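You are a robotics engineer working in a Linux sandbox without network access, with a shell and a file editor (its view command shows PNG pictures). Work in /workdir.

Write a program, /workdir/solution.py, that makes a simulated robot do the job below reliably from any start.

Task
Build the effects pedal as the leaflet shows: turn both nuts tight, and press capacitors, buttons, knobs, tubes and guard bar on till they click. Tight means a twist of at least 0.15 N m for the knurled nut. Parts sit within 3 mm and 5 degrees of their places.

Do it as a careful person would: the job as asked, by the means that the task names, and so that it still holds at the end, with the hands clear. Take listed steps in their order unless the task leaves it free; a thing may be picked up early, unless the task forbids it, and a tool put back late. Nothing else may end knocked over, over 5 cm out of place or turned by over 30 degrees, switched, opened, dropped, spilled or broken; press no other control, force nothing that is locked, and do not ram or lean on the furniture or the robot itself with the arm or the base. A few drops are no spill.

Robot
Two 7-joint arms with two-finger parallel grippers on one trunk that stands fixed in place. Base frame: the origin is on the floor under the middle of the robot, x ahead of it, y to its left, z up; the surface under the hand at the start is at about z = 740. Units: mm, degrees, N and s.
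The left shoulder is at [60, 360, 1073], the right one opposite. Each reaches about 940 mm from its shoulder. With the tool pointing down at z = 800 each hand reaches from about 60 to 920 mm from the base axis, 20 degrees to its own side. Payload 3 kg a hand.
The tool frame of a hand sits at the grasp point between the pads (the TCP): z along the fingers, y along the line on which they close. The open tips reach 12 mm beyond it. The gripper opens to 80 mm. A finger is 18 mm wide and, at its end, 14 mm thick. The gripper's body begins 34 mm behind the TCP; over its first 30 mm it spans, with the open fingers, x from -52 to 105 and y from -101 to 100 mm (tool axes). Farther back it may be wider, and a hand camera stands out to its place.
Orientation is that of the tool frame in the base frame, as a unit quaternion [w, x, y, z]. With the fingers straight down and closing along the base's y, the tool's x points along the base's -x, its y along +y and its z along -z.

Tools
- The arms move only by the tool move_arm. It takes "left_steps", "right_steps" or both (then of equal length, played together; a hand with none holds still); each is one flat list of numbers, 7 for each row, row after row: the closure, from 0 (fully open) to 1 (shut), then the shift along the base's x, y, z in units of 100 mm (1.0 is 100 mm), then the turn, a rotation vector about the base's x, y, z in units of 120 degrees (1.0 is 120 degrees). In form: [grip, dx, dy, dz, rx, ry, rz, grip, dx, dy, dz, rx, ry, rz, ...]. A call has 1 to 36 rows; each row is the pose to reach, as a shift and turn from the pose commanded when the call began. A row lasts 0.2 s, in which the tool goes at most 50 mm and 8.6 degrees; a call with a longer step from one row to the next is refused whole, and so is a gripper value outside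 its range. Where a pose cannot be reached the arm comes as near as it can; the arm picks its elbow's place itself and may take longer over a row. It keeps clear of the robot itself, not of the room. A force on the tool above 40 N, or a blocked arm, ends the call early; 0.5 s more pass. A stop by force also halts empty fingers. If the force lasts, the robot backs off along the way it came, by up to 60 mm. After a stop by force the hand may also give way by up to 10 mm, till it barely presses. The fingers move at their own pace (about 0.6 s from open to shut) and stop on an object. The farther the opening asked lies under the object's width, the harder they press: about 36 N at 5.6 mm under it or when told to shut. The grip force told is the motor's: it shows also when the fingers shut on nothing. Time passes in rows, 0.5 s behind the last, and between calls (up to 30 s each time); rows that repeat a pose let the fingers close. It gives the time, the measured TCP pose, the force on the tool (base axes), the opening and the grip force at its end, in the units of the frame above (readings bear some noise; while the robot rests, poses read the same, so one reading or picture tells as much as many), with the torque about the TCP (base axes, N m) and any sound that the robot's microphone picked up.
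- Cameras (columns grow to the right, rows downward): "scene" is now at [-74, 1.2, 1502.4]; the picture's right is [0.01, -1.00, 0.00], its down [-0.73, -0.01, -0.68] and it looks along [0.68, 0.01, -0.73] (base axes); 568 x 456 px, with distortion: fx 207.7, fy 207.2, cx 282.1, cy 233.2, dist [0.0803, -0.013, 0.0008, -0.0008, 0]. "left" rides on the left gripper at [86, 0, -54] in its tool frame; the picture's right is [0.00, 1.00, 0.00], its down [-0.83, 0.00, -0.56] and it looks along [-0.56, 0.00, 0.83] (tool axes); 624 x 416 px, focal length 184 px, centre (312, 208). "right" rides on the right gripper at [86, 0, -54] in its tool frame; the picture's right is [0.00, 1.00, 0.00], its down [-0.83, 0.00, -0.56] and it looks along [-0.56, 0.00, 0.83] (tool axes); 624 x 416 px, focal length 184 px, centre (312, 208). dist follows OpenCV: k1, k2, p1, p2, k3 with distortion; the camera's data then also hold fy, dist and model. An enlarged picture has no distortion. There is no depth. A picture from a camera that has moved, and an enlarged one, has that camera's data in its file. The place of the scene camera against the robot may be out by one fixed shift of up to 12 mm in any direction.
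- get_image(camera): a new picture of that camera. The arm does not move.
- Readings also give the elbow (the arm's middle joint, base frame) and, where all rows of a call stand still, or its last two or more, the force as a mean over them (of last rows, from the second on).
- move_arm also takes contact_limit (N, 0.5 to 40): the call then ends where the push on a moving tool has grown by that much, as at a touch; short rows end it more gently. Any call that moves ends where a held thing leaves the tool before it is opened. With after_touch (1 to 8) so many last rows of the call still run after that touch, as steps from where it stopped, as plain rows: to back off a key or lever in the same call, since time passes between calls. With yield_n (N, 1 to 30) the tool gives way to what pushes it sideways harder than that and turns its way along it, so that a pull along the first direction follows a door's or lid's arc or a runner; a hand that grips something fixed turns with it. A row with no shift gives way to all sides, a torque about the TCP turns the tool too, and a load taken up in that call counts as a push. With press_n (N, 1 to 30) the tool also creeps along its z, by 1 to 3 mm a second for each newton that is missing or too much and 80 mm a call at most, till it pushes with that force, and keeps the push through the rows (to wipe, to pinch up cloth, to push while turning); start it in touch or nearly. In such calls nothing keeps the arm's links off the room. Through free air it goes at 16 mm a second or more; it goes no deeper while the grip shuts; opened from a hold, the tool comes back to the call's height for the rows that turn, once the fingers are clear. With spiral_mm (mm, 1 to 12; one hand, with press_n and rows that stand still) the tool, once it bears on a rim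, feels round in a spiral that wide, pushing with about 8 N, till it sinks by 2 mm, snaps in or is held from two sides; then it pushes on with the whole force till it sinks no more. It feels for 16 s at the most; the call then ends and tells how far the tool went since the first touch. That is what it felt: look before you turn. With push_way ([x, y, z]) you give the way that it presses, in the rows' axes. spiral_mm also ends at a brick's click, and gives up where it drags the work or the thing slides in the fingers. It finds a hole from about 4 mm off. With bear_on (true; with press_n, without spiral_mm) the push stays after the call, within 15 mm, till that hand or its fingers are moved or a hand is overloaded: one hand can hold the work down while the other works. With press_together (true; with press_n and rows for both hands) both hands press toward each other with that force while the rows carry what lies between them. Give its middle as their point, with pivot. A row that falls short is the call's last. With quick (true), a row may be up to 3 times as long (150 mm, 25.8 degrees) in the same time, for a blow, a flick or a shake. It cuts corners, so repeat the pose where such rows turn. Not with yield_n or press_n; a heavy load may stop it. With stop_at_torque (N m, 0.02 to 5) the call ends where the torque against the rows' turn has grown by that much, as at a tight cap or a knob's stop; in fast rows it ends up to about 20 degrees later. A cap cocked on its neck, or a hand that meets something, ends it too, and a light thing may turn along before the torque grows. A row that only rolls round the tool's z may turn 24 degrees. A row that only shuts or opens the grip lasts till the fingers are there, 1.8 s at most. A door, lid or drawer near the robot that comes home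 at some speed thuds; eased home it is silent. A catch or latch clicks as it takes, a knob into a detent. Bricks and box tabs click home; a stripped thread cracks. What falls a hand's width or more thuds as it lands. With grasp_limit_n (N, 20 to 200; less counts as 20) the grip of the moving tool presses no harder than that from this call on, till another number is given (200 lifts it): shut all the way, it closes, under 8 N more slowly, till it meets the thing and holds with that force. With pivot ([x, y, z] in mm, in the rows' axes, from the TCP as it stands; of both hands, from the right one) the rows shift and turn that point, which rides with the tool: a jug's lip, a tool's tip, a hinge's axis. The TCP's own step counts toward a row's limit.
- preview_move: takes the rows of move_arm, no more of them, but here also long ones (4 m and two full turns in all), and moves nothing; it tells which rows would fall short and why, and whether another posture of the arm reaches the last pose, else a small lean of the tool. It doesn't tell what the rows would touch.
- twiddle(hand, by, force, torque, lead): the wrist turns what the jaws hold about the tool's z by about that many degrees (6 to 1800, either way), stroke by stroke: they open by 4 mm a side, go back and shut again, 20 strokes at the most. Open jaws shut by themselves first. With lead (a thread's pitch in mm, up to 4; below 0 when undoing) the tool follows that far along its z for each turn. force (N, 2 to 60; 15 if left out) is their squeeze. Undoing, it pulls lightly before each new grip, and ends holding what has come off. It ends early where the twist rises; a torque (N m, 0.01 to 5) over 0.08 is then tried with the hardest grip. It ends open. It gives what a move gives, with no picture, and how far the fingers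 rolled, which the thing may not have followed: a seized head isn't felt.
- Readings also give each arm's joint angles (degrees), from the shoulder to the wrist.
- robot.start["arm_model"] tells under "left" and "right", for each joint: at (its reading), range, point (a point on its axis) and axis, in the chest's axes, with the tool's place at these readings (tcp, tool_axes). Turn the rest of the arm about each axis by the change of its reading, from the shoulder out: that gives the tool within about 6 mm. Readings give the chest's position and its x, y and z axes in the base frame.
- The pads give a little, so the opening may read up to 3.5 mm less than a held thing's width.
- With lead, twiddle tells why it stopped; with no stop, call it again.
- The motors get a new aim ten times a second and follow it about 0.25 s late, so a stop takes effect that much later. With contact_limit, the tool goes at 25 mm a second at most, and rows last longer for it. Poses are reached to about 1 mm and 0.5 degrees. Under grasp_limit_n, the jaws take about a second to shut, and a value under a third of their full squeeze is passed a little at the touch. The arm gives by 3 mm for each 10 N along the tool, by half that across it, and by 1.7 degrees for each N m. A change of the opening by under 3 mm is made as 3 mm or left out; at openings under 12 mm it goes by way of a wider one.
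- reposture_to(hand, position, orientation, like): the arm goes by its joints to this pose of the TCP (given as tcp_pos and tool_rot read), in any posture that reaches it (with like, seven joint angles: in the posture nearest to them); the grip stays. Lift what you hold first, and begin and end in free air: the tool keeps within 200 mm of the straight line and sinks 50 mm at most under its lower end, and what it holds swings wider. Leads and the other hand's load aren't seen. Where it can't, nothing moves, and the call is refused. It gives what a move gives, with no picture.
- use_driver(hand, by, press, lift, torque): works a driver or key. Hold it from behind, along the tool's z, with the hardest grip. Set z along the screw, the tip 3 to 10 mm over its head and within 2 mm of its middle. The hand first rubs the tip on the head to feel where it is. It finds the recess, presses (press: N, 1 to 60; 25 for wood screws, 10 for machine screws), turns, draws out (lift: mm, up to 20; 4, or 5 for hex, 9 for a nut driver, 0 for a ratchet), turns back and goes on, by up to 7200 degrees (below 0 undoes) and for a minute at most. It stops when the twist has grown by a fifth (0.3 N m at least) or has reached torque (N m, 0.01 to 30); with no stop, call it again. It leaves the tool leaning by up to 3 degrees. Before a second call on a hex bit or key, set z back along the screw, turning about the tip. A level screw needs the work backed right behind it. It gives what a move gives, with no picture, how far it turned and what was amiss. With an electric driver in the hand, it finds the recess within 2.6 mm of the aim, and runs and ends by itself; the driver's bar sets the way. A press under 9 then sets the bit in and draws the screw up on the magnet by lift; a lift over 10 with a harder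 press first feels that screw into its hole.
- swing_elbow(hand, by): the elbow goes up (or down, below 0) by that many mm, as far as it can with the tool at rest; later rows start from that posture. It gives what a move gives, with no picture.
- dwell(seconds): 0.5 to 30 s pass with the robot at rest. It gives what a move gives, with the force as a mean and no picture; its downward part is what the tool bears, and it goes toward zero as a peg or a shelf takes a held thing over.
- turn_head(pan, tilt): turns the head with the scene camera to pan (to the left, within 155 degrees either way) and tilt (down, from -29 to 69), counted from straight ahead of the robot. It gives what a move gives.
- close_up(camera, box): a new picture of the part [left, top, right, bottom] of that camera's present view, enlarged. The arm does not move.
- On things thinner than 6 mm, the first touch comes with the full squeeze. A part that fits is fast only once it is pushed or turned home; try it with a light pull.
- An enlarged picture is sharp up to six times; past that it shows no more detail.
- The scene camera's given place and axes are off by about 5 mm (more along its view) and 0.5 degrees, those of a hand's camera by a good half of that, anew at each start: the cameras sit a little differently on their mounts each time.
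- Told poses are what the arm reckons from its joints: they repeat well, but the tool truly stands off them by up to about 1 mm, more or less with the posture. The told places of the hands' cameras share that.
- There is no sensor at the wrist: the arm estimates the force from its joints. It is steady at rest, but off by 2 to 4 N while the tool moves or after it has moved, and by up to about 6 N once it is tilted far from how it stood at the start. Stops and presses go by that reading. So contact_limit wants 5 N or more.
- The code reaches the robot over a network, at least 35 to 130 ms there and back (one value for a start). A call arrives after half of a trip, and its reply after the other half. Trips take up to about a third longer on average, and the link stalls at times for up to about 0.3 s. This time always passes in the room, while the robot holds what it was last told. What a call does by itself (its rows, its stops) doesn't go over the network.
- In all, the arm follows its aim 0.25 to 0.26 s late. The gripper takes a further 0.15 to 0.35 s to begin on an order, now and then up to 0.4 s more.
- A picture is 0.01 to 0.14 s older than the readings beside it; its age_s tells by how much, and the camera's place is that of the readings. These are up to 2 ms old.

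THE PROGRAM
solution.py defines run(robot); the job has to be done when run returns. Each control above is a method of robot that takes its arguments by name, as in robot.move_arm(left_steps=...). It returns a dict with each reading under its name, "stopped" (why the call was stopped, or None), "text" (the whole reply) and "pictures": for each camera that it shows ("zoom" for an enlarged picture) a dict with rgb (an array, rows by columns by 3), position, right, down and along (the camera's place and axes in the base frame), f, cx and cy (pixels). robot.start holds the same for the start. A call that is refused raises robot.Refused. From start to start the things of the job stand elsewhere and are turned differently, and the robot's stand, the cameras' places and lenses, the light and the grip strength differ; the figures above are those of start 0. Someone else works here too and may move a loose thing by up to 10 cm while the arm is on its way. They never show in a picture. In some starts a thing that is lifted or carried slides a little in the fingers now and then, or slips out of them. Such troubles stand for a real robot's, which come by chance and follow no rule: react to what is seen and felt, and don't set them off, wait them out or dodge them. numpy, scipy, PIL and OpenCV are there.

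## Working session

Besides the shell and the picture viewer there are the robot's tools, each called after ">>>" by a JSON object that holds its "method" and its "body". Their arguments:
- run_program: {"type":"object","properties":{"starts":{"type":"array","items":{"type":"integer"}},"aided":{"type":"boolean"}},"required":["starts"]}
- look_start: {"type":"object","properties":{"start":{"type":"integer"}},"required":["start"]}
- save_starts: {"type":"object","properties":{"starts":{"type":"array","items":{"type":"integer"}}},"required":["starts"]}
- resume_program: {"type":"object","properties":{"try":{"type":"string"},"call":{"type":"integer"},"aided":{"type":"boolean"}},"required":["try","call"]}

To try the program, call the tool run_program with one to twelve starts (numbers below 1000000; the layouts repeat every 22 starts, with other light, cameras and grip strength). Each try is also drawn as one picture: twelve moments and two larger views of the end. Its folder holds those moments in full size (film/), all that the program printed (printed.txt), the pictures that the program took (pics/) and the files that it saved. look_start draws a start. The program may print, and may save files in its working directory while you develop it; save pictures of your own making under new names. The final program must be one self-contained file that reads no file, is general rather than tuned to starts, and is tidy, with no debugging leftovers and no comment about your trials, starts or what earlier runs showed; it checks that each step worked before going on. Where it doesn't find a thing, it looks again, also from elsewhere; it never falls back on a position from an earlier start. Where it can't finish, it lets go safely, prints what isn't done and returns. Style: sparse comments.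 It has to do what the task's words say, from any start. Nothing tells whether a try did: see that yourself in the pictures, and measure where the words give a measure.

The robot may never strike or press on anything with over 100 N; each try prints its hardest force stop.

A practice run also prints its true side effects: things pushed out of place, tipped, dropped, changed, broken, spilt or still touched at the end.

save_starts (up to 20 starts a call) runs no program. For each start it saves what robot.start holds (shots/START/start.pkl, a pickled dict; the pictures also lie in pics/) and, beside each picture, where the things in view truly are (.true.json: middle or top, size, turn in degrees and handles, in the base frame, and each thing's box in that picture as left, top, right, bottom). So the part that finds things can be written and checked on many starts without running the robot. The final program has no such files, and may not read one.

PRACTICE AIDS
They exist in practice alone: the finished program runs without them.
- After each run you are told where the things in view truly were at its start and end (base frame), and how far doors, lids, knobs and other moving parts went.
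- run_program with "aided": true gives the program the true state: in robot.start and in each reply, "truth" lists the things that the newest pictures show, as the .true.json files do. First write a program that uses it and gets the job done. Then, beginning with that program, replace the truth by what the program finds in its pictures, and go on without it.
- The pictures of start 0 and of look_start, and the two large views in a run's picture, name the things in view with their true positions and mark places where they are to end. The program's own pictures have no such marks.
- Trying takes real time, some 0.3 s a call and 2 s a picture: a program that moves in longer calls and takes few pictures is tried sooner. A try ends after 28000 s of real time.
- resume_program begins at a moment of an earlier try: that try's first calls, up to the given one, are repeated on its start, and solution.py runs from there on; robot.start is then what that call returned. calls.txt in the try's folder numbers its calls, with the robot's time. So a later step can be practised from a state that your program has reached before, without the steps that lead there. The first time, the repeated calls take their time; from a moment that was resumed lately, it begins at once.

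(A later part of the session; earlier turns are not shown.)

```bash
cd /workdir; cat src/70*; cat dev/n2.py; cat ed.py build.py
```

```text
# ---------------------------------------------------------------- handling parts


class Handler(Watcher):
    """Picks parts up, passes them from hand to hand and puts them down."""

    def lower(self, arm, goal, way):
        """Goes gently along a way to the goal; gives how far short of it a touch stopped the hand."""
        arm.move(goal, step=3, contact_limit=7)
        return float((goal.p - arm.pose.p) @ way)

    def take(self, arm, thing, grasp):
        opening = arm.opening
        width = arm.grip(0)
        if not grasp.least < width < grasp.width + 3:
            arm.grip(opening)
            raise Lost(f"the fingers shut at {width:.0f} mm on the {thing.kind.name}")
        arm.load, arm.grasp, arm.in_hand = thing, grasp, arm.pose.inv @ thing.pose
        arm.in_hand.p[1] = grasp.hold.inv.p[1]

    def let_go(self, arm, gap):
        thing, arm.load = arm.load, None
        thing.pose = arm.pose @ arm.in_hand
        self.bench.things.append(thing)
        arm.grip(arm.grasp.width + (4 if arm.grasp.in_holes else gap))

    def pick(self, thing, reach):
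        arm, up = reach.arm, reach.grasp.way_out(reach.tool)
        arm.opening = reach.opening
        self.go(arm, reach.tool.shifted(HOVER * up))
        before = thing.pose
        shown = self.landmark(thing)
        if self.bench.screened(shown.points, arm.pose @ EYE, [thing, shown]) < 0.3:
            self.update(thing, [arm.look(shown.points, 10)], 6)
        if norm(before.gap(thing.pose)[:3]) > 7 or norm(before.gap(thing.pose)[3:]) > 12:
            raise Trouble(f"the {thing.kind.name} has moved")
        tool = thing.pose @ before.inv @ reach.tool
        clear = min(HOVER, thing.bounds[1][2] - (tool @ finger_points(0))[:, 2].min() + 4)
        if reach.grasp.in_holes:
            clear = 10
        arm.move(tool.shifted(HOVER * up), step=10)
        arm.settle(tool.shifted(clear * up))
        short = self.lower(arm, tool, -up)
        log('pick', thing.kind.name, arm.name, 'short', short, arm.pose.gap(tool))  #DEV
        if short > 3:
            arm.failures.append(reach.tool)
            raise Trouble(f"the fingers met something beside the {thing.kind.name}")
        self.take(arm, thing, reach.grasp)
        self.bench.things.remove(thing)
        arm.origin = arm.pose @ arm.in_hand
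        arm.move(arm.pose.shifted(10 * up), step=5)
        arm.move(tool.shifted(HOVER * up), step=12)

    def put_down(self, arm, pose):
        thing = arm.load
        self.go(arm, pose.shifted(HOVER * Z) @ arm.in_hand.inv)
        self.sight_load(arm)
        tool = pose @ arm.in_hand.inv
        arm.settle(tool.shifted(12 * Z))
        self.lower(arm, tool.shifted(-1.5 * Z), -Z)
        self.let_go(arm, 8)
        thing.inspected = False
        arm.move(arm.pose.shifted(HOVER * arm.grasp.way_out(arm.pose)), step=12)

    def carry(self, thing, onward=None, bench=None):
        """Moves a part to a better place, if there is a way to; tells whether there was."""
        reach = fetching(self.bench, self.arms, thing)
        spot = reach and putting(bench or self.bench, reach.arm, reach.grasp, thing, None if upset(thing) else onward)
        log('CARRY', thing.kind.name, reach and (reach.arm.name, round(float(reach.cost), 1), reach.opening, round(angle(reach.tool.axis, -Z))), 'to', spot and spot.pose.p)  #DEV
        if spot:
            self.pick(thing, reach)
            self.put_down(reach.arm, spot.pose)
            thing.carried = True
        return bool(spot)

    def hand_over(self, giver, grasp):
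        """The giver holds the part out aslant, beside the pedal, and the other hand takes it by its top."""
        taker, thing = self.rig.other(giver), giver.load
        y = self.base.pose.p[1]
        centre = vec(590, y - 150 * np.sign(y), self.bench.level + 140)
        wanted = Pose(centre, turn(X, 45 * giver.side) @ downward(90 * giver.side)) @ grasp.hold.inv
        self.go(giver, min((wanted @ Pose(R=turn(Z, a)) @ giver.grasp.hold for a in (0, 180)), key=lambda t: t.axis[2]))
        self.sight_load(giver)
        thing.pose = aligned(thing.kind, giver.pose @ giver.in_hand, wanted)
        out, back = thing.pose.axis, thing.kind.half + 22
        taker.opening = grasp.width + 14
        self.travel(taker, (thing.pose @ grasp.hold).shifted((back + 50) * out))
        try:
            taker.move((thing.pose @ grasp.hold).shifted(back * out), step=15)
            picture = taker.look(thing.points, 8)
            fit = Fit(thing.kind, thing.pose, [picture], (1.5, 1.5, 1.5, 1, 1, 1), (3, 2, 1.2, 0.8, 0.5))
            log('handover', picture.id, fit.quality, fit.seen, thing.pose.gap(fit.pose), true_of(thing.kind.name, fit.pose.p))  #DEV
            if fit.quality > 0.35:
                thing.pose = aligned(thing.kind, fit.pose, thing.pose)
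            tool = thing.pose @ grasp.hold
            taker.settle(tool.shifted((thing.kind.half + 3) * out))
            self.lower(taker, tool, -out)
            taker.settle(tool)
            self.take(taker, thing, grasp)
        except Trouble:
            taker.move(taker.pose.shifted(70 * out), step=15)
            raise
        giver.load = taker.origin = None
        giver.grip(giver.grasp.width + 14)
        giver.move(giver.pose.shifted(-70 * giver.pose.axis), step=20)
        self.park(giver)
        return taker

    def free_hands(self):
        for arm in self.arms:
            if room(self.bench, arm.pose, arm.width) < 10:
                way = arm.grasp.way_out(arm.pose) if arm.grasp else rise(arm.pose)
                arm.move(arm.pose.shifted(HOVER * way), step=10)
        for arm in self.arms:
            if arm.load:
                spot = None if arm.load.kind is BAR and arm.origin else putting(self.bench, arm, arm.grasp, arm.load)
                if not spot and not arm.origin:
                    raise Trouble(f"there is no place for the {arm.load.kind.name}")
                self.put_down(arm, spot.pose if spot else arm.origin)


# ---------------------------------------------------------------- fitting parts


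class Fitter(Handler):
    """Takes a held part into its seat and makes it fast."""

    def planner(self, kind):
        seats = [self.place(seat) for seat in self.seats if seat.kind is kind and not seat.thing]
        return Planner(self.bench, self.arms, kind, seats)

    @property
    def clicked(self):
        return "snap" in self.rig.heard or "click" in self.rig.heard

    def peek(self, arm, tool, target):
        """A pose near the tool's from which the camera looks down past the load onto the target."""
        back = -unit(tool.R[:, 0] * vec(1, 1, 0))
        P, options = target + grid((-30, 0, 30), (-30, 0, 30), [0]), []
        for shift, height in grid((0, 30, 60, 90, 120, 150), (30, 60, 90, 130)):
            pose = tool.shifted(shift * back + height * Z)
            eye = pose @ EYE
            load = pose @ arm.in_hand
            cost = (arm.strain(pose) + angle(eye - target, Z) / 10 + norm(pose.p - tool.p) / 50
                    + 10 * hidden(load.inv @ P, load.inv @ eye, arm.load.kind.solids, -3).mean()
                    + 10 * np.mean((P - eye) @ back < -0.15 * (eye[2] - target[2])))
            options.append((cost + 20 * ramp(self.leeway(arm, pose), 12, 4), pose))
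        return min(options, key=lambda option: option[0])[1]

    def line_up(self, arm):
        """Brings the load just over a seat; gives that seat and the part's pose in it."""
        kind = arm.load.kind
        reach = self.planner(kind).seating(arm, arm.grasp)
        if not reach:
            raise Trouble(f"the {arm.name} hand can't bring the {kind.name} to its place")
        seat = min((s for s in self.seats if s.kind is kind and not s.thing), key=lambda s: norm(self.place(s).p - reach.pose.p))
        attitude = self.place(seat).inv @ reach.pose

        def over():
            return (self.place(seat) @ attitude).shifted((seat.entry + 12) * Z) @ arm.in_hand.inv

        self.go(arm, self.peek(arm, over(), self.place(seat).p))
        pictures = [self.look_at_pedal(arm)]
        if not self.sight_pedal(pictures):
            raise Lost("the pedal is not where it was")
        self.sight_load(arm)
        self.travel(arm, over())
        self.sight_load(arm)
        if kind is not COVER:
            pictures.append(self.look_at_pedal(arm))
            if not self.sight_pedal(pictures, 0):
                raise Lost("the pedal is not where it was")
        host = self.member(seat.host)
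        fit = self.sight_member(host, pictures, (0.5, 0.5, 0.05, 0.02, 0.02, 0.3))
        if fit.quality > 0.5:
            host.pose = fit.pose
        return seat, self.place(seat) @ attitude

    def insert(self, arm, seat, tool):
        """Lowers the load into its seat, feeling round where it rests on a rim; tells whether it went in."""
        def above():
            return arm.pose.p[2] - tool.p[2]

        play = 8.5 if seat.kind is NUT else 2.5
        arm.settle(tool.shifted((seat.entry + 2.5) * Z))
        self.rig.heard = ""
        self.lower(arm, tool.shifted(-3 * Z), -Z)
        log('lower', seat.kind.name, arm.pose.p - tool.p, self.clicked)  #DEV
        if seat.snaps and not self.clicked:
            arm.push(10)
            log('pressed', 10, arm.pose.p - tool.p, self.clicked)  #DEV
        before = np.inf
        while not self.clicked and play < above() < before - 1.5:
            before = above()
            DEV['tag'] = 'rim'; arm.look(self.place(seat).p, 30 if not seat.kind.big else 80)  #DEV
            arm.push(12, spiral_mm=3)
            log('SPIRAL', arm.pose.p - tool.p, self.clicked)  #DEV
        for force in (20, 30):
            if seat.snaps and not self.clicked and above() > -4:
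                arm.push(force)
                log('pressed', force, arm.pose.p - tool.p, self.clicked)  #DEV
        return self.clicked or -4 < above() < play

    def tighten(self, arm, tool):
        """Turns the nut till the twist reaches the torque; tells whether it did."""
        for _ in range(9):
            reply = self.rig.call("twiddle", hand=arm.name, by=720, lead=1, torque=TORQUE)
            log('nut above', (arm.pose.p - tool.p), arm.width)  #DEV
            arm.opening = arm.width
            if "torque asked" in reply["text"]:
                return True
            arm.settle(Pose(tool.p + 3.2 * Z, arm.pose.R))
        return False

    def press_home(self, arm, thing, R):
        """Presses a part that stands in its seat with the shut fingertips."""
        top = thing.pose @ vec(0, 0, thing.kind.points[:, 2].max())
        tool = Pose(top + pad_reach(R, -Z) * Z, R)
        arm.opening = 0
        self.go(arm, tool.shifted(25 * Z))
        arm.settle(tool.shifted(5 * Z))
        self.lower(arm, tool.shifted(-5 * Z), -Z)
        for force in (20, 30):
            if not self.clicked:
                arm.push(force)
        log('PRESS HOME', arm.pose.p - tool.p, self.clicked)  #DEV
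        arm.move(tool.shifted(HOVER * Z), step=12)

    def shown_at(self, thing, arm):
        """The pose in which pictures show a part that has just been let go, or None if it is not about its seat."""
        pictures = [self.look_at_pedal(arm)]
        for aside in (None, 70, -70):
            if aside:
                side = bearing(pictures[0].camera.p - thing.pose.p) + aside
                pictures.append(self.view(self.outline, 190, 4, [side], self.pedal))
            if self.sight_pedal(pictures):
                fit = self.sight_member(thing, pictures, (0.7, 0.7, 4, 2, 2, 2))
                if fit.quality > 0.45:
                    return fit.pose
            if self.clicked:
                break
        return None

    def mount(self, arm):
        thing, kind = arm.load, arm.load.kind
        for _ in range(3):
            seat, pose = self.line_up(arm)
            tool = pose @ arm.in_hand.inv
            if self.insert(arm, seat, tool):
                break
            log('RETRY')  #DEV
            arm.move(tool.shifted((seat.entry + 12) * Z), step=6)
        else:
            raise Trouble(f"the {kind.name} does not go into its place")
        tight = kind is NUT and self.tighten(arm, tool)
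        self.let_go(arm, 8 if kind is NUT else 4.4)
        thing.pose, thing.fixed, seat.thing = pose, True, thing
        arm.move(arm.pose.shifted((HOVER + 20) * arm.grasp.way_out(arm.pose)), step=12)
        DEV['tag'] = 'done'  #DEV
        shown = self.shown_at(thing, arm)
        off = shown and thing.pose.gap(shown)
        if seat.snaps and shown and not self.clicked:
            self.press_home(arm, thing, tool.R)
        there = shown and norm(off[:3]) < 2.5 and norm(off[3:]) < 3
        seat.done = self.clicked if seat.snaps else there and (tight or kind is not NUT)
        log('DONE' if seat.done else 'NOT DONE', kind.name, true_of(kind.name, thing.pose.p), 't', DEV['t'])  #DEV
        if shown and not seat.snaps:
            thing.pose = shown
        if not seat.done and not there and kind is not NUT:
            thing.pose, thing.fixed, seat.thing = shown or thing.pose, False, None
            raise Trouble(f"the {kind.name} does not sit in its place")


# ---------------------------------------------------------------- the job

TORQUE = 0.3


class Job(Fitter):
    current = None

    def loose(self, kind):
        return [thing for thing in self.bench.of(kind) if not thing.fixed]

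    def advance(self, kind):
        """Takes one part of a kind a stage further: to its seat, or to where it can be taken for it."""
        if not self.loose(kind):
            raise Lost(f"no {kind.name} has been found")
        planner = self.planner(kind)
        thing = self.current = min(self.loose(kind), key=lambda t: t.setbacks - t.score - t.inspected / 2)
        if not thing.inspected:
            self.inspect(thing)
        reach = planner.pick(thing, thing.pose)
        log('PLAN', kind.name, thing.pose.p, reach and (reach.arm.name, round(float(reach.cost), 1), reach.opening), 't', DEV['t'])  #DEV
        awkward = not reach or reach.cost > 14 and not thing.carried
        if awkward and self.carry(thing, lambda pose: planner.pick(thing, pose)):
            return
        if not reach:
            return self.make_room(thing)
        arm, lying = reach.arm, planner.lying(thing.pose)
        self.pick(thing, reach)
        if lying:
            arm = self.hand_over(arm, planner.taking(self.rig.other(arm)).grasp)
        self.mount(arm)

    def make_room(self, thing):
        """Moves the nearest small part away from one that can't be taken."""
        near = [t for t in self.bench.things if t is not thing and not t.fixed and not t.kind.big]
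        for other in sorted(near, key=lambda t: t.distance(thing.points).min()):
            if other.distance(thing.points).min() < 50:
                self.inspect(other)
                if self.carry(other):
                    return
        raise Trouble(f"there is no way to take the {thing.kind.name}")

    def clear_around(self):
        """Moves away the small parts that the hands couldn't get at once the pedal has grown."""
        for thing in [t for t in self.bench.things if t.kind.round and not t.fixed and t.kind is not CAPACITOR]:
            if self.base.distance(thing.points).min() < 100:
                grown, hosts = copy(self.bench), {BASE: self.base.pose}
                grown.things = [t for t in self.bench.things if t.fixed or t.kind.round or t.kind is BAR]
                for seat in self.seats[:max(k for k, s in enumerate(self.seats) if s.kind is thing.kind)]:
                    hosts[seat.kind] = hosts[seat.host] @ seat.place
                    grown.things.append(Thing(seat.kind, hosts[seat.kind]))
                reach = fetching(grown, self.arms, thing)
                if not reach or reach.cost > 12:
                    log('CLEAR', thing.kind.name, thing.pose.p, reach and reach.cost)  #DEV
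                    self.current = thing
                    self.inspect(thing)
                    grown.things += [t for t in self.bench.things if t not in grown.things]
                    self.carry(thing, bench=grown)

    def attempt(self, action, kind):
        """Does the action; after a trouble frees the hands, and looks at the bench again if it has changed."""
        lost, self.current = False, None
        for step in (action, self.free_hands, self.free_hands):
            try:
                step()
                break
            except Trouble as trouble:
                log('TROUBLE', trouble)  #DEV
                self.last_trouble, lost = trouble, lost or isinstance(trouble, Lost)
                if self.current:
                    self.current.setbacks, self.current.inspected = self.current.setbacks + 1, False
        else:
            raise self.last_trouble
        if lost:
            self.survey(kind)

    def work(self):
        self.set_up()
        dump_bench(self)  #DEV
        self.attempt(self.clear_around, BOARD)
        for kind in dict.fromkeys(seat.kind for seat in self.seats):
            seats = [seat for seat in self.seats if seat.kind is kind]
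            for _ in range(4 + 4 * len(seats)):
                if not all(seat.thing for seat in seats):
                    self.attempt(lambda: self.advance(kind), kind)
            if not all(seat.thing for seat in seats):
                log('GAVE UP', kind.name)  #DEV
                if kind in (BOARD, COVER): return  #DEV


def run(robot):
    job = Job(robot)
    DEV['job'] = job  #DEV
    try:
        job.work()
    except Trouble as trouble:
        print("Stopped:", trouble)
    for arm in job.arms:
        job.park(arm)
    missing = [seat.kind.name for seat in job.seats if not seat.done]
    print("Not done: " + ", ".join(missing) if missing else "The pedal is built.")
import numpy as np, re
from scipy.spatial.transform import Rotation
def run(robot):
    S=dict(robot.start); h='left' if S['left_width']<30 else 'right'
    def truth():
        r=robot.get_image(camera=h); out=[]
        for t in r.get('truth') or []:
            if ('nut' in t['name'] and t['centre'][2]>790) or 'base' in t['name']: out+=[t['name'][6:9],*t['centre'],t['yaw']]
        return out
    def show(tag,r,tr=False):
        S.update(r)
        ex=[l[:110] for l in r['text'].split('\n') if not l.startswith(('left','right','chest','head','t:','stops so far'))]
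        print(tag,r['t'],r[h+'_tcp_pos'],'F',r[h+'_contact_force'],'M',r[h+'_moment'][2],'w',r[h+'_width'],'g',r[h+'_grip_force'],'j7',r[h+'_joint angles'][6],*ex,truth() if tr else '',flush=True)
    home=np.array(S[h+'_tcp_pos'])
    def roll(tag,deg,per,grip,dz=0,tr=False,**o):
        n=max(2,int(np.ceil(abs(deg)/per))); d=(home-np.array(S[h+'_tcp_pos']))*[1,1,0]
        rows=[]
        for k in range(1,n+1): rows+=[grip,*(d[:2]/100),dz*k/n/100,0,0,-deg*k/n/120]
        r=robot.move_arm(**{h+'_steps':[float(v) for v in rows]},**o); show(tag,r,tr); return r
    j=lambda:S[h+'_joint angles'][6]
    OP=1-34/80
    print(truth())
    def tw(**o):
        r=robot.twiddle(hand=h,lead=1,**o); show(str(o),r,True); return r
    roll('open',0,1,OP); roll('back',j()-0,23,OP,grasp_limit_n=200)
    for k in range(3):
        if 'stopped' in tw(by=360)['text']: break
    for t in (0.05,0.1,0.15,0.15,0.2,0.25,0.3,0.3,0.3,0.4,0.5,0.6,0.8,1.0):
        tw(by=120,torque=t)
def sub(f,a,b):
    f='/workdir/src/'+[x for x in __import__('os').listdir('/workdir/src') if x.startswith(f)][0]
    s=open(f).read(); assert s.count(a)==1,(f,a,s.count(a)); open(f,'w').write(s.replace(a,b))
def between(f,a,b,new):
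    f='/workdir/src/'+[x for x in __import__('os').listdir('/workdir/src') if x.startswith(f)][0]
    s=open(f).read(); assert s.count(a)==1,(f,a,s.count(a)); i=s.index(a); j=s.index(b,i+len(a)) if b else len(s); open(f,'w').write(s[:i]+new+s[j:])
import sys,glob,re
final='--final' in sys.argv
extra=[a for a in sys.argv[1:] if a.endswith('.py')]
out=''
for f in sorted(glob.glob('/workdir/src/*.py')):
    if final and 'dev' in f: continue
    out+=open(f).read()
for f in extra: out+='\n'+open(f).read()
if final: out=''.join(l for l in out.splitlines(True) if '#DEV' not in l)
else: out+="\nDEV['live']=True\n"
compile(out,'solution.py','exec')
open('/workdir/solution.py','w').write(out); print(len(out.splitlines()),'lines')
```

```bash
cd /workdir; ls; ls runs* 2>/dev/null | head -50; cat dev/n1.py; for d in $(ls -d */01[3-6]* 2>/dev/null); do echo == $d; cut -c1-330 $d/printed.txt | tail -40; done
```

```text
build.py
dev
ed.py
lg.py
mont.py
pics
runs
shots
solution.py
src
start0
truth.py
003_start0
004_start0
005_start0
006_start14
007_start0
007_start1
007_start10
007_start11
007_start13
007_start17
007_start18
007_start2
007_start3
007_start8
007_start9
008_start1
008_start14
008_start5
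009_start1
009_start14
009_start5
010_start0
010_start13
010_start14
010_start2
010_start5
010_start9
011_start2
011_start9
012_start0
012_start1
012_start10
012_start12
012_start13
012_start14
012_start16
012_start17
012_start5
012_start9
013_start14
014_start14
015_start14
016_start14
import numpy as np, re
from scipy.spatial.transform import Rotation
def run(robot):
    S=dict(robot.start); h='left' if S['left_width']<30 else 'right'
    def truth():
        r=robot.get_image(camera=h); out=[]
        for t in r.get('truth') or []:
            if ('nut' in t['name'] and t['centre'][2]>790) or 'base' in t['name']: out+=[t['name'][6:9],*t['centre'],t['yaw']]
        return out
    def show(tag,r,tr=False):
        S.update(r)
        ex=[l[:110] for l in r['text'].split('\n') if not l.startswith(('left','right','chest','head','t:','stops so far'))]
        print(tag,r['t'],r[h+'_tcp_pos'],'F',r[h+'_contact_force'],'M',r[h+'_moment'][2],'w',r[h+'_width'],'g',r[h+'_grip_force'],'j7',r[h+'_joint angles'][6],*ex,truth() if tr else '',flush=True)
    home=np.array(S[h+'_tcp_pos'])
    def roll(tag,deg,per,grip,dz=0,tr=False,**o):
        n=max(2,int(np.ceil(abs(deg)/per))); d=(home-np.array(S[h+'_tcp_pos']))*[1,1,0]
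        rows=[]
        for k in range(1,n+1): rows+=[grip,*(d[:2]/100),dz*k/n/100,0,0,-deg*k/n/120]
        r=robot.move_arm(**{h+'_steps':[float(v) for v in rows]},**o); show(tag,r,tr); return r
    j=lambda:S[h+'_joint angles'][6]
    OP=1-34/80
    print(truth())
    for k in range(12):
        roll('open',0,1,OP)
        roll('back',j()-95,23,OP)
        roll('shut',0,1,1,grasp_limit_n=20)
        r=roll('turn',280,12,1,-0.78,tr=True,grasp_limit_n=20)
        if k>=6: break
    for k in range(3):
        roll('open',0,1,OP); roll('back',j()-95,23,OP); roll('shut',0,1,1,grasp_limit_n=200)
        rows=[1,0,0,0,0,0,0]*4
        show('press',robot.move_arm(**{h+'_steps':rows},press_n=20,push_way=[0,0,-1]),True)
        while j()>-180:
            r=roll('slow',10,2.5,1,tr=True,press_n=20,push_way=[0,0,-1])
            if 'crack' in r['text']: return
== runs/013_start14
[('pedal cov', [606.0, -10.0, 778.0], -90.0), ('knurled n', [569.0, -62.0, 808.0], -142.0), ('pedal bas', [605.0, -10.0, 783.0], -90.0)]
Traceback (most recent call last):
  File "solution.py", line 25, in run
    r=roll('turn',170,12,1,-0.47,tr=True,stop_at_torque=0.1,grasp_limit_n=20)
  File "solution.py", line 19, in roll
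    r=robot.move_arm(**{h+'_steps':[float(v) for v in rows]},**o); show(tag,r,tr); return r
Refused: steps must hold 7 numbers for each row
== runs/014_start14
open 501.8 [569.6, -62.5, 820.5] F [-3.1, -0.9, -0.8] M 0.07 w 33.5 g 0.2 j7 -208.8 left joints allow a turn about the tool's z of: [0.0, -330.0] 
back 502.6 [569.6, -62.5, 820.4] F [-3.0, -0.9, -0.8] M 0.07 w 33.5 g 0.2 j7 -208.8 left hand out of reach, approached as far as the arm can: row 1 (row 1: joint 7 at its end (1 is at the should left joints allow a turn about the tool's z of: [0.0, -330.0] 
shut 504.2 [569.3, -61.3, 820.2] F [-2.3, -0.3, -1.1] M 0.05 w 21.6 g 19.2 j7 -208.9 left joints allow a turn about the tool's z of: [0.0, -330.0] 
turn 505.0 [569.3, -61.3, 820.2] F [-2.4, -0.2, -1.1] M 0.06 w 21.6 g 18.8 j7 -208.9 left hand out of reach, approached as far as the arm can: row 1 (row 1: joint 7 at its end (1 is at the should left joints allow a turn about the tool's z of: [0.0, -330.0] [('pedal cov', [607.0, -10.0, 778.0], -91.0), ('knurled n', [570.0, -61.
open 506.5 [570.0, -61.7, 820.3] F [-1.8, -0.8, -1.2] M 0.11 w 33.5 g 0.0 j7 -209.0 left joints allow a turn about the tool's z of: [0.0, -330.0] 
back 507.3 [570.1, -61.7, 820.3] F [-1.8, -0.8, -1.2] M 0.11 w 33.5 g 0.0 j7 -209.0 left hand out of reach, approached as far as the arm can: row 1 (row 1: joint 7 at its end (1 is at the should left joints allow a turn about the tool's z of: [0.0, -330.0] 
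shut 508.9 [569.4, -62.7, 820.2] F [-1.4, -1.4, -0.7] M 0.11 w 21.6 g 18.7 j7 -208.9 left joints allow a turn about the tool's z of: [0.0, -330.0] 
turn 509.7 [569.4, -62.7, 820.2] F [-1.4, -1.3, -0.7] M 0.11 w 21.6 g 18.7 j7 -208.9 left hand out of reach, approached as far as the arm can: row 1 (row 1: joint 7 at its end (1 is at the should left joints allow a turn about the tool's z of: [0.0, -330.0] [('pedal cov', [607.0, -10.0, 778.0], -90.0), ('knurled n', [570.0, -62.
open 511.2 [569.5, -61.5, 820.1] F [-1.6, -1.4, -0.5] M 0.2 w 33.5 g 0.0 j7 -208.9 left joints allow a turn about the tool's z of: [0.0, -330.0] 
back 512.0 [569.5, -61.5, 820.1] F [-1.6, -1.4, -0.4] M 0.2 w 33.5 g 0.1 j7 -208.9 left hand out of reach, approached as far as the arm can: row 1 (row 1: joint 7 at its end (1 is at the should left joints allow a turn about the tool's z of: [0.0, -330.0] 
shut 513.8 [569.6, -61.6, 820.1] F [-1.6, -1.5, -0.4] M 0.21 w 21.6 g 18.3 j7 -208.9 left joints allow a turn about the tool's z of: [0.0, -330.0] 
open 515.2 [569.6, -61.6, 820.1] F [-1.6, -1.5, -0.4] M 0.2 w 33.5 g 0.1 j7 -208.9 left joints allow a turn about the tool's z of: [0.0, -330.0] [('pedal cov', [607.0, -10.0, 778.0], -90.0), ('knurled n', [570.0, -62.0, 808.0], 96.0), ('pedal bas', [606.0, -10.0, 783.0], -91.0)]
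back 516.1 [569.6, -61.6, 820.1] F [-1.6, -1.5, -0.4] M 0.21 w 33.5 g 0.0 j7 -208.9 left hand out of reach, approached as far as the arm can: row 1 (row 1: joint 7 at its end (1 is at the should left joints allow a turn about the tool's z of: [0.0, -330.0] 
shut 517.5 [569.6, -61.6, 820.1] F [-1.6, -1.6, -0.3] M 0.2 w 21.2 g 39.2 j7 -208.9 left joints allow a turn about the tool's z of: [0.0, -330.0] 
press 518.9 [569.6, -61.8, 818.9] F [-5.5, 3.6, 18.8] M 0.23 w 21.2 g 39.0 j7 -208.9 left joints allow a turn about the tool's z of: [0.0, -330.0] [('pedal cov', [607.0, -10.0, 778.0], -90.0), ('knurled n', [570.0, -62.0, 808.0], 96.0), ('pedal bas', [606.0, -10.0, 783.0], -91.0)]
slow 519.9 [569.6, -61.8, 818.9] F [-2.7, 2.5, 18.2] M 0.22 w 21.2 g 39.2 j7 -208.8 left hand out of reach, approached as far as the arm can: row 1 (row 1: joint 7 at its end (1 is at the should left joints allow a turn about the tool's z of: [0.0, -320.0] [('pedal cov', [607.0, -10.0, 778.0], -90.0), ('knurled n', [570.0, -62.0
slow 520.8 [569.6, -61.8, 818.9] F [-2.1, 2.9, 17.1] M 0.11 w 21.2 g 38.6 j7 -208.7 left hand out of reach, approached as far as the arm can: row 1 (row 1: joint 7 at its end (1 is at the should left joints allow a turn about the tool's z of: [0.0, -320.0] [('pedal cov', [607.0, -10.0, 778.0], -90.0), ('knurled n', [570.0, -62.0
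slow 521.7 [569.6, -61.9, 818.9] F [-2.2, 2.6, 16.8] M 0.13 w 21.2 g 39.5 j7 -208.7 left hand out of reach, approached as far as the arm can: row 1 (row 1: joint 7 at its end (1 is at the should left joints allow a turn about the tool's z of: [0.0, -320.0] [('pedal cov', [607.0, -10.0, 778.0], -90.0), ('knurled n', [570.0, -62.0
slow 522.6 [569.6, -61.9, 818.9] F [-2.3, 2.6, 17.0] M 0.12 w 21.2 g 39.2 j7 -208.7 left hand out of reach, approached as far as the arm can: row 1 (row 1: joint 7 at its end (1 is at the should left joints allow a turn about the tool's z of: [0.0, -320.0] [('pedal cov', [607.0, -10.0, 778.0], -90.0), ('knurled n', [570.0, -62.0
slow 523.5 [569.6, -61.9, 818.8] F [-2.1, 2.5, 17.1] M 0.1 w 21.2 g 39.0 j7 -208.7 left hand out of reach, approached as far as the arm can: row 1 (row 1: joint 7 at its end (1 is at the should left joints allow a turn about the tool's z of: [0.0, -320.0] [('pedal cov', [607.0, -10.0, 778.0], -90.0), ('knurled n', [570.0, -62.0,
slow 524.4 [569.6, -61.9, 818.8] F [-2.1, 2.3, 17.1] M 0.1 w 21.2 g 38.5 j7 -208.7 left hand out of reach, approached as far as the arm can: row 1 (row 1: joint 7 at its end (1 is at the should left joints allow a turn about the tool's z of: [0.0, -320.0] [('pedal cov', [607.0, -10.0, 778.0], -90.0), ('knurled n', [570.0, -62.0,
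slow 525.3 [569.6, -62.0, 818.8] F [-2.1, 2.4, 17.0] M 0.1 w 21.2 g 39.0 j7 -208.7 left hand out of reach, approached as far as the arm can: row 1 (row 1: joint 7 at its end (1 is at the should left joints allow a turn about the tool's z of: [0.0, -320.0] [('pedal cov', [607.0, -10.0, 778.0], -90.0), ('knurled n', [570.0, -62.0,
slow 526.2 [569.6, -62.0, 818.8] F [-2.1, 2.3, 17.0] M 0.12 w 21.2 g 39.4 j7 -208.7 left hand out of reach, approached as far as the arm can: row 1 (row 1: joint 7 at its end (1 is at the should left joints allow a turn about the tool's z of: [0.0, -320.0] [('pedal cov', [607.0, -10.0, 778.0], -90.0), ('knurled n', [570.0, -62.0
slow 527.2 [569.6, -62.0, 818.8] F [-2.0, 2.2, 17.0] M 0.11 w 21.2 g 39.0 j7 -208.7 left hand out of reach, approached as far as the arm can: row 1 (row 1: joint 7 at its end (1 is at the should left joints allow a turn about the tool's z of: [0.0, -320.0] [('pedal cov', [607.0, -10.0, 778.0], -90.0), ('knurled n', [570.0, -62.0
slow 528.1 [569.7, -62.1, 818.8] F [-2.0, 2.2, 17.0] M 0.12 w 21.2 g 39.2 j7 -208.7 left hand out of reach, approached as far as the arm can: row 1 (row 1: joint 7 at its end (1 is at the should left joints allow a turn about the tool's z of: [0.0, -320.0] [('pedal cov', [607.0, -10.0, 778.0], -90.0), ('knurled n', [570.0, -62.0
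slow 529.0 [569.7, -62.1, 818.8] F [-1.8, 2.0, 17.0] M 0.12 w 21.2 g 38.9 j7 -208.7 left hand out of reach, approached as far as the arm can: row 1 (row 1: joint 7 at its end (1 is at the should left joints allow a turn about the tool's z of: [0.0, -320.0] [('pedal cov', [607.0, -10.0, 778.0], -90.0), ('knurled n', [570.0, -62.0
slow 529.9 [569.7, -62.1, 818.8] F [-1.9, 1.9, 17.0] M 0.12 w 21.2 g 39.0 j7 -208.7 left hand out of reach, approached as far as the arm can: row 1 (row 1: joint 7 at its end (1 is at the should left joints allow a turn about the tool's z of: [0.0, -320.0] [('pedal cov', [607.0, -10.0, 778.0], -90.0), ('knurled n', [570.0, -62.0
slow 530.8 [569.7, -62.1, 818.8] F [-1.8, 1.9, 16.8] M 0.12 w 21.2 g 39.1 j7 -208.7 left hand out of reach, approached as far as the arm can: row 1 (row 1: joint 7 at its end (1 is at the should left joints allow a turn about the tool's z of: [0.0, -320.0] [('pedal cov', [607.0, -10.0, 778.0], -90.0), ('knurled n', [570.0, -62.0
slow 531.7 [569.7, -62.1, 818.8] F [-1.8, 1.8, 16.9] M 0.13 w 21.2 g 38.9 j7 -208.7 left hand out of reach, approached as far as the arm can: row 1 (row 1: joint 7 at its end (1 is at the should left joints allow a turn about the tool's z of: [0.0, -320.0] [('pedal cov', [607.0, -10.0, 778.0], -90.0), ('knurled n', [570.0, -62.0
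slow 532.6 [569.7, -62.1, 818.8] F [-1.7, 1.8, 16.9] M 0.13 w 21.2 g 38.7 j7 -208.7 left hand out of reach, approached as far as the arm can: row 1 (row 1: joint 7 at its end (1 is at the should left joints allow a turn about the tool's z of: [0.0, -320.0] [('pedal cov', [607.0, -10.0, 778.0], -90.0), ('knurled n', [570.0, -62.0
slow 533.5 [569.7, -62.2, 818.8] F [-1.8, 1.7, 16.9] M 0.12 w 21.2 g 38.5 j7 -208.7 left hand out of reach, approached as far as the arm can: row 1 (row 1: joint 7 at its end (1 is at the should left joints allow a turn about the tool's z of: [0.0, -320.0] [('pedal cov', [607.0, -10.0, 778.0], -90.0), ('knurled n', [570.0, -62.0
slow 534.5 [569.7, -62.2, 818.8] F [-1.7, 1.7, 16.8] M 0.12 w 21.2 g 38.9 j7 -208.7 left hand out of reach, approached as far as the arm can: row 1 (row 1: joint 7 at its end (1 is at the should left joints allow a turn about the tool's z of: [0.0, -320.0] [('pedal cov', [607.0, -10.0, 778.0], -90.0), ('knurled n', [570.0, -62.0
slow 535.4 [569.7, -62.2, 818.8] F [-1.7, 1.6, 16.8] M 0.12 w 21.2 g 38.8 j7 -208.7 left hand out of reach, approached as far as the arm can: row 1 (row 1: joint 7 at its end (1 is at the should left joints allow a turn about the tool's z of: [0.0, -320.0] [('pedal cov', [607.0, -10.0, 778.0], -90.0), ('knurled n', [570.0, -62.0
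slow 536.3 [569.7, -62.2, 818.8] F [-1.7, 1.6, 16.8] M 0.12 w 21.2 g 39.1 j7 -208.7 left hand out of reach, approached as far as the arm can: row 1 (row 1: joint 7 at its end (1 is at the should left joints allow a turn about the tool's z of: [0.0, -320.0] [('pedal cov', [607.0, -10.0, 778.0], -90.0), ('knurled n', [570.0, -62.0
slow 537.2 [569.7, -62.2, 818.8] F [-1.6, 1.4, 16.8] M 0.13 w 21.2 g 38.9 j7 -208.7 left hand out of reach, approached as far as the arm can: row 1 (row 1: joint 7 at its end (1 is at the should left joints allow a turn about the tool's z of: [0.0, -320.0] [('pedal cov', [607.0, -10.0, 778.0], -90.0), ('knurled n', [570.0, -62.0
slow 538.1 [569.7, -62.2, 818.8] F [-1.7, 1.4, 16.8] M 0.12 w 21.2 g 39.3 j7 -208.7 left hand out of reach, approached as far as the arm can: row 1 (row 1: joint 7 at its end (1 is at the should left joints allow a turn about the tool's z of: [0.0, -320.0] [('pedal cov', [607.0, -10.0, 778.0], -90.0), ('knurled n', [570.0, -62.0
slow 539.0 [569.7, -62.2, 818.8] F [-1.7, 1.4, 16.8] M 0.13 w 21.2 g 38.7 j7 -208.7 left hand out of reach, approached as far as the arm can: row 1 (row 1: joint 7 at its end (1 is at the should left joints allow a turn about the tool's z of: [0.0, -320.0] [('pedal cov', [607.0, -10.0, 778.0], -90.0), ('knurled n', [570.0, -62.0
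slow 540.0 [569.7, -62.3, 818.8] F [-1.6, 1.3, 16.8] M 0.13 w 21.2 g 39.3 j7 -208.7 left hand out of reach, approached as far as the arm can: row 1 (row 1: joint 7 at its end (1 is at the should left joints allow a turn about the tool's z of: [0.0, -320.0] [('pedal cov', [607.0, -10.0, 778.0], -90.0), ('knurled n', [570.0, -62.0
slow 540.9 [569.7, -62.3, 818.8] F [-1.6, 1.3, 16.7] M 0.13 w 21.2 g 38.7 j7 -208.7 left hand out of reach, approached as far as the arm can: row 1 (row 1: joint 7 at its end (1 is at the should left joints allow a turn about the tool's z of: [0.0, -320.0] [('pedal cov', [607.0, -10.0, 778.0], -90.0), ('knurled n', [570.0, -62.0
slow 541.8 [569.7, -62.3, 818.8] F [-1.6, 1.3, 16.8] M 0.13 w 21.2 g 38.8 j7 -208.7 left hand out of reach, approached as far as the arm can: row 1 (row 1: joint 7 at its end (1 is at the should left joints allow a turn about the tool's z of: [0.0, -320.0] [('pedal cov', [607.0, -10.0, 778.0], -90.0), ('knurled n', [570.0, -62.0
== runs/015_start14
slow 575.6 [572.1, -61.8, 809.1] F [-5.6, 8.5, 21.1] M 0.03 w 23.0 g 39.4 j7 12.3 ['d n', 571.0, -61.0, 802.0, 159.0, 'bas', 607.0, -9.0, 783.0, -90.0]
slow 577.1 [571.5, -61.9, 809.1] F [-0.9, 8.0, 18.7] M 0.1 w 22.0 g 38.9 j7 3.7 ['d n', 571.0, -61.0, 802.0, 159.0, 'bas', 607.0, -9.0, 783.0, -90.0]
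slow 578.6 [571.5, -62.4, 809.1] F [4.1, 5.0, 21.6] M 0.36 w 21.6 g 39.0 j7 -4.6 ['d n', 571.0, -61.0, 802.0, 157.0, 'bas', 608.0, -10.0, 783.0, -91.0]
slow 580.2 [570.7, -62.6, 809.1] F [6.4, 3.7, 22.0] M 0.47 w 21.6 g 39.3 j7 -13.0 ['d n', 571.0, -62.0, 802.0, 148.0, 'bas', 608.0, -10.0, 783.0, -91.0]
slow 581.7 [569.4, -62.7, 809.2] F [10.1, 0.0, 18.2] M 0.38 w 21.6 g 38.8 j7 -21.3 ['d n', 570.0, -62.0, 802.0, 139.0, 'bas', 607.0, -11.0, 784.0, -91.0]
slow 583.2 [569.2, -62.7, 809.1] F [8.6, 0.0, 18.7] M 0.35 w 21.6 g 39.0 j7 -30.2 ['d n', 570.0, -62.0, 802.0, 129.0, 'bas', 607.0, -11.0, 784.0, -92.0]
slow 584.7 [569.2, -61.8, 809.1] F [6.9, -1.5, 21.5] M 0.54 w 22.3 g 39.0 j7 -39.4 ['d n', 570.0, -62.0, 802.0, 125.0, 'bas', 607.0, -11.0, 783.0, -92.0]
slow 586.2 [568.8, -61.8, 809.2] F [10.0, -3.4, 18.7] M 0.34 w 23.0 g 39.0 j7 -48.6 ['d n', 569.0, -62.0, 802.0, 124.0, 'bas', 607.0, -11.0, 783.0, -92.0]
slow 587.7 [568.5, -63.8, 809.0] F [7.5, -4.5, 20.3] M 0.18 w 23.0 g 38.9 j7 -57.5 ['d n', 569.0, -62.0, 802.0, 123.0, 'bas', 607.0, -11.0, 783.0, -92.0]
slow 589.2 [567.3, -64.6, 809.1] F [2.7, -11.3, 19.1] M 0.17 w 22.3 g 39.0 j7 -66.5 ['d n', 569.0, -62.0, 802.0, 123.0, 'bas', 607.0, -11.0, 783.0, -92.0]
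slow 590.8 [566.8, -64.4, 809.2] F [-2.7, -17.7, 20.6] M 0.59 w 21.6 g 39.1 j7 -74.8 ['d n', 569.0, -62.0, 802.0, 123.0, 'bas', 607.0, -11.0, 783.0, -92.0]
slow 592.3 [567.2, -63.5, 809.3] F [-9.1, -17.4, 20.3] M 0.33 w 22.0 g 39.4 j7 -84.2 ['d n', 569.0, -61.0, 802.0, 117.0, 'bas', 607.0, -11.0, 783.0, -92.0]
slow 593.8 [568.4, -61.9, 809.4] F [-11.6, -17.6, 20.4] M 0.19 w 23.0 g 38.9 j7 -93.7 ['d n', 569.0, -61.0, 802.0, 117.0, 'bas', 607.0, -11.0, 783.0, -92.0]
slow 595.5 [570.4, -60.9, 809.3] F [-10.5, -13.5, 20.7] M 0.15 w 23.0 g 39.5 j7 -102.5 ['d n', 569.0, -61.0, 802.0, 117.0, 'bas', 607.0, -10.0, 783.0, -92.0]
slow 597.0 [571.5, -60.7, 809.0] F [-6.1, -14.3, 20.9] M 0.12 w 22.3 g 38.9 j7 -111.5 ['d n', 569.0, -61.0, 802.0, 117.0, 'bas', 607.0, -10.0, 783.0, -92.0]
slow 598.8 [569.8, -61.4, 809.3] F [-3.0, -11.9, 21.2] M 0.54 w 21.6 g 39.0 j7 -119.4 ['d n', 569.0, -61.0, 802.0, 117.0, 'bas', 607.0, -10.0, 783.0, -92.0]
slow 600.3 [567.9, -61.0, 809.0] F [-10.1, -10.3, 19.5] M 0.46 w 22.3 g 38.7 j7 -128.2 ['d n', 570.0, -61.0, 802.0, 117.0, 'bas', 607.0, -10.0, 783.0, -92.0]
slow 601.8 [568.1, -60.7, 809.0] F [-14.4, -6.6, 20.3] M 0.23 w 23.0 g 39.2 j7 -137.4 ['d n', 570.0, -61.0, 802.0, 117.0, 'bas', 608.0, -10.0, 783.0, -92.0]
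slow 603.3 [569.3, -60.9, 809.0] F [-12.6, -3.9, 19.0] M 0.13 w 22.7 g 39.5 j7 -146.7 ['d n', 570.0, -61.0, 802.0, 117.0, 'bas', 608.0, -10.0, 783.0, -92.0]
slow 604.8 [569.6, -61.1, 809.0] F [-11.9, -1.7, 19.6] M 0.1 w 21.6 g 38.5 j7 -156.2 ['d n', 570.0, -61.0, 802.0, 117.0, 'bas', 608.0, -10.0, 783.0, -92.0]
slow 606.3 [569.8, -61.3, 809.0] F [-13.0, -0.6, 21.4] M 0.63 w 22.0 g 39.2 j7 -164.3 ['d n', 570.0, -61.0, 802.0, 116.0, 'bas', 608.0, -10.0, 783.0, -92.0]
slow 607.8 [569.7, -61.1, 809.0] F [-10.8, -1.1, 19.3] M 0.53 w 22.7 g 39.2 j7 -173.5 ['d n', 570.0, -61.0, 802.0, 115.0, 'bas', 608.0, -10.0, 783.0, -92.0]
slow 609.4 [569.7, -61.4, 808.9] F [-9.8, 0.2, 18.6] M 0.3 w 23.0 g 38.7 j7 -182.9 ['d n', 570.0, -61.0, 802.0, 115.0, 'bas', 608.0, -10.0, 783.0, -92.0]
open 611.5 [571.7, -60.8, 809.0] F [-6.3, 2.0, 17.8] M -0.03 w 34.2 g 0.9 j7 -183.7 
Traceback (most recent call last):
  File "solution.py", line 30, in run
    roll('open',0,1,OP); roll('back',j()-95,23,OP); roll('shut',0,1,1,grasp_limit_n=200)
                         ~~~~^^^^^^^^^^^^^^^^^^^^^
  File "solution.py", line 19, in roll
    r=robot.move_arm(**{h+'_steps':[float(v) for v in rows]},**o); show(tag,r,tr); return r
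Refused: row 1 steps farther than a row can; nothing moved
== runs/016_start14
['d n', 569.0, -61.0, 803.0, 92.0, 'bas', 605.0, -9.0, 783.0, -90.0]
open 510.4 [569.8, -61.7, 814.6] F [-3.7, -1.3, -3.4] M -0.02 w 33.5 g 0.0 j7 -184.8 
back 512.9 [568.5, -62.0, 815.2] F [-3.2, -0.9, 0.2] M 0.05 w 33.5 g 0.0 j7 -20.0 
{'by': 360} 555.6 [568.1, -61.7, 814.8] F [-1.1, -0.6, -0.7] M 0.11 w 34.2 g 0.2 j7 37.9 fingers rolled: 297.0 strokes: 6 stopped: it turns too hard, or the strokes slip, at about 0.52 N m ['d n', 569.0, -62.0, 802.0, -157.0, 'bas', 605.0, -10.0, 783.0, -90.0]
{'by': 120, 'torque': 0.05} 568.0 [568.2, -61.7, 814.9] F [-3.8, 0.2, -0.5] M 0.15 w 34.6 g 0.2 j7 37.6 fingers rolled: 0.0 strokes: 2 stopped: the twist at the wrist rose to the torque asked for ['d n', 569.0, -62.0, 802.0, -157.0, 'bas', 605.0, -10.0, 783.0, -90.0]
{'by': 120, 'torque': 0.1} 580.2 [568.4, -61.8, 815.0] F [-2.3, -0.9, 0.0] M 0.14 w 34.6 g 0.1 j7 37.1 fingers rolled: 1.0 strokes: 2 stopped: the twist at the wrist rose to the torque asked for ['d n', 568.0, -62.0, 802.0, -157.0, 'bas', 605.0, -10.0, 783.0, -90.0]
{'by': 120, 'torque': 0.15} 592.7 [568.5, -61.8, 815.2] F [-2.5, -2.6, -1.2] M -0.15 w 34.6 g 0.0 j7 36.0 fingers rolled: 2.0 strokes: 2 stopped: the twist at the wrist rose to the torque asked for ['d n', 568.0, -62.0, 802.0, -157.0, 'bas', 605.0, -10.0, 783.0, -90.0]
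{'by': 120, 'torque': 0.15} 604.8 [568.4, -61.9, 815.3] F [-1.6, -1.1, -0.8] M 0.0 w 34.6 g 0.1 j7 35.5 fingers rolled: 2.0 strokes: 2 stopped: the twist at the wrist rose to the torque asked for ['d n', 568.0, -62.0, 802.0, -157.0, 'bas', 605.0, -10.0, 783.0, -90.0]
{'by': 120, 'torque': 0.2} 621.9 [568.2, -61.4, 815.8] F [-3.2, 0.4, -1.4] M 0.1 w 34.6 g 0.1 j7 -43.2 fingers rolled: 91.0 strokes: 3 stopped: the twist at the wrist rose to the torque asked for ['d n', 568.0, -62.0, 802.0, -157.0, 'bas', 605.0, -10.0, 783.0, -90.0]
{'by': 120, 'torque': 0.25} 631.6 [567.9, -61.7, 816.3] F [-2.5, -0.1, 0.3] M 0.05 w 34.6 g 0.0 j7 -149.6 fingers rolled: 120.0 strokes: 2 ['d n', 568.0, -62.0, 802.0, -157.0, 'bas', 605.0, -10.0, 783.0, -90.0]
{'by': 120, 'torque': 0.3} 648.9 [568.2, -61.4, 816.6] F [-2.2, -1.0, -1.4] M -0.14 w 35.6 g 0.1 j7 -149.7 fingers rolled: 120.0 strokes: 2 ['d n', 568.0, -61.0, 802.0, -158.0, 'bas', 605.0, -10.0, 783.0, -91.0]
{'by': 120, 'torque': 0.3} 666.7 [567.7, -61.2, 817.1] F [-1.3, -2.2, -2.4] M -0.03 w 35.6 g 0.1 j7 -149.7 fingers rolled: 120.0 strokes: 2 ['d n', 567.0, -60.0, 802.0, -158.0, 'bas', 604.0, -9.0, 783.0, -91.0]
{'by': 120, 'torque': 0.3} 690.1 [568.4, -61.0, 817.2] F [-3.9, -1.1, -0.3] M -0.02 w 35.6 g 0.1 j7 -149.4 fingers rolled: 120.0 strokes: 3 ['d n', 567.0, -61.0, 802.0, -158.0, 'bas', 604.0, -10.0, 783.0, -91.0]
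{'by': 120, 'torque': 0.4} 706.3 [564.4, -59.9, 817.6] F [1.0, -0.1, -2.5] M -0.01 w 35.6 g 0.0 j7 -149.1 fingers rolled: 120.0 strokes: 2 ['d n', 567.0, -61.0, 802.0, -158.0, 'bas', 604.0, -9.0, 783.0, -91.0]
{'by': 120, 'torque': 0.5} 735.4 [565.6, -60.9, 817.0] F [-1.8, -0.5, 0.1] M -0.09 w 35.3 g 0.0 j7 -123.7 fingers rolled: 82.0 strokes: 3 stopped: the twist at the wrist rose to the torque asked for ['d n', 566.0, -61.0, 802.0, -158.0, 'bas', 603.0, -10.0, 783.0, -91.0]
{'by': 120, 'torque': 0.6} 751.0 [564.4, -58.0, 817.5] F [-2.2, -1.5, -1.9] M -0.05 w 34.9 g 0.0 j7 -178.2 fingers rolled: 120.0 strokes: 2 ['d n', 566.0, -60.0, 802.0, -159.0, 'bas', 603.0, -9.0, 783.0, -92.0]
{'by': 120, 'torque': 0.8} 772.8 [565.1, -58.2, 817.6] F [-2.8, 0.4, -2.1] M 0.12 w 35.6 g 0.0 j7 -178.3 fingers rolled: 120.0 strokes: 2 ['d n', 565.0, -59.0, 802.0, -160.0, 'bas', 603.0, -8.0, 783.0, -92.0]
{'by': 120, 'torque': 1.0} 795.3 [565.8, -58.3, 817.7] F [-1.7, -0.9, 0.5] M -0.03 w 35.6 g 0.1 j7 -178.6 fingers rolled: 120.0 strokes: 2 ['d n', 565.0, -58.0, 802.0, -160.0, 'bas', 603.0, -7.0, 783.0, -93.0]
```

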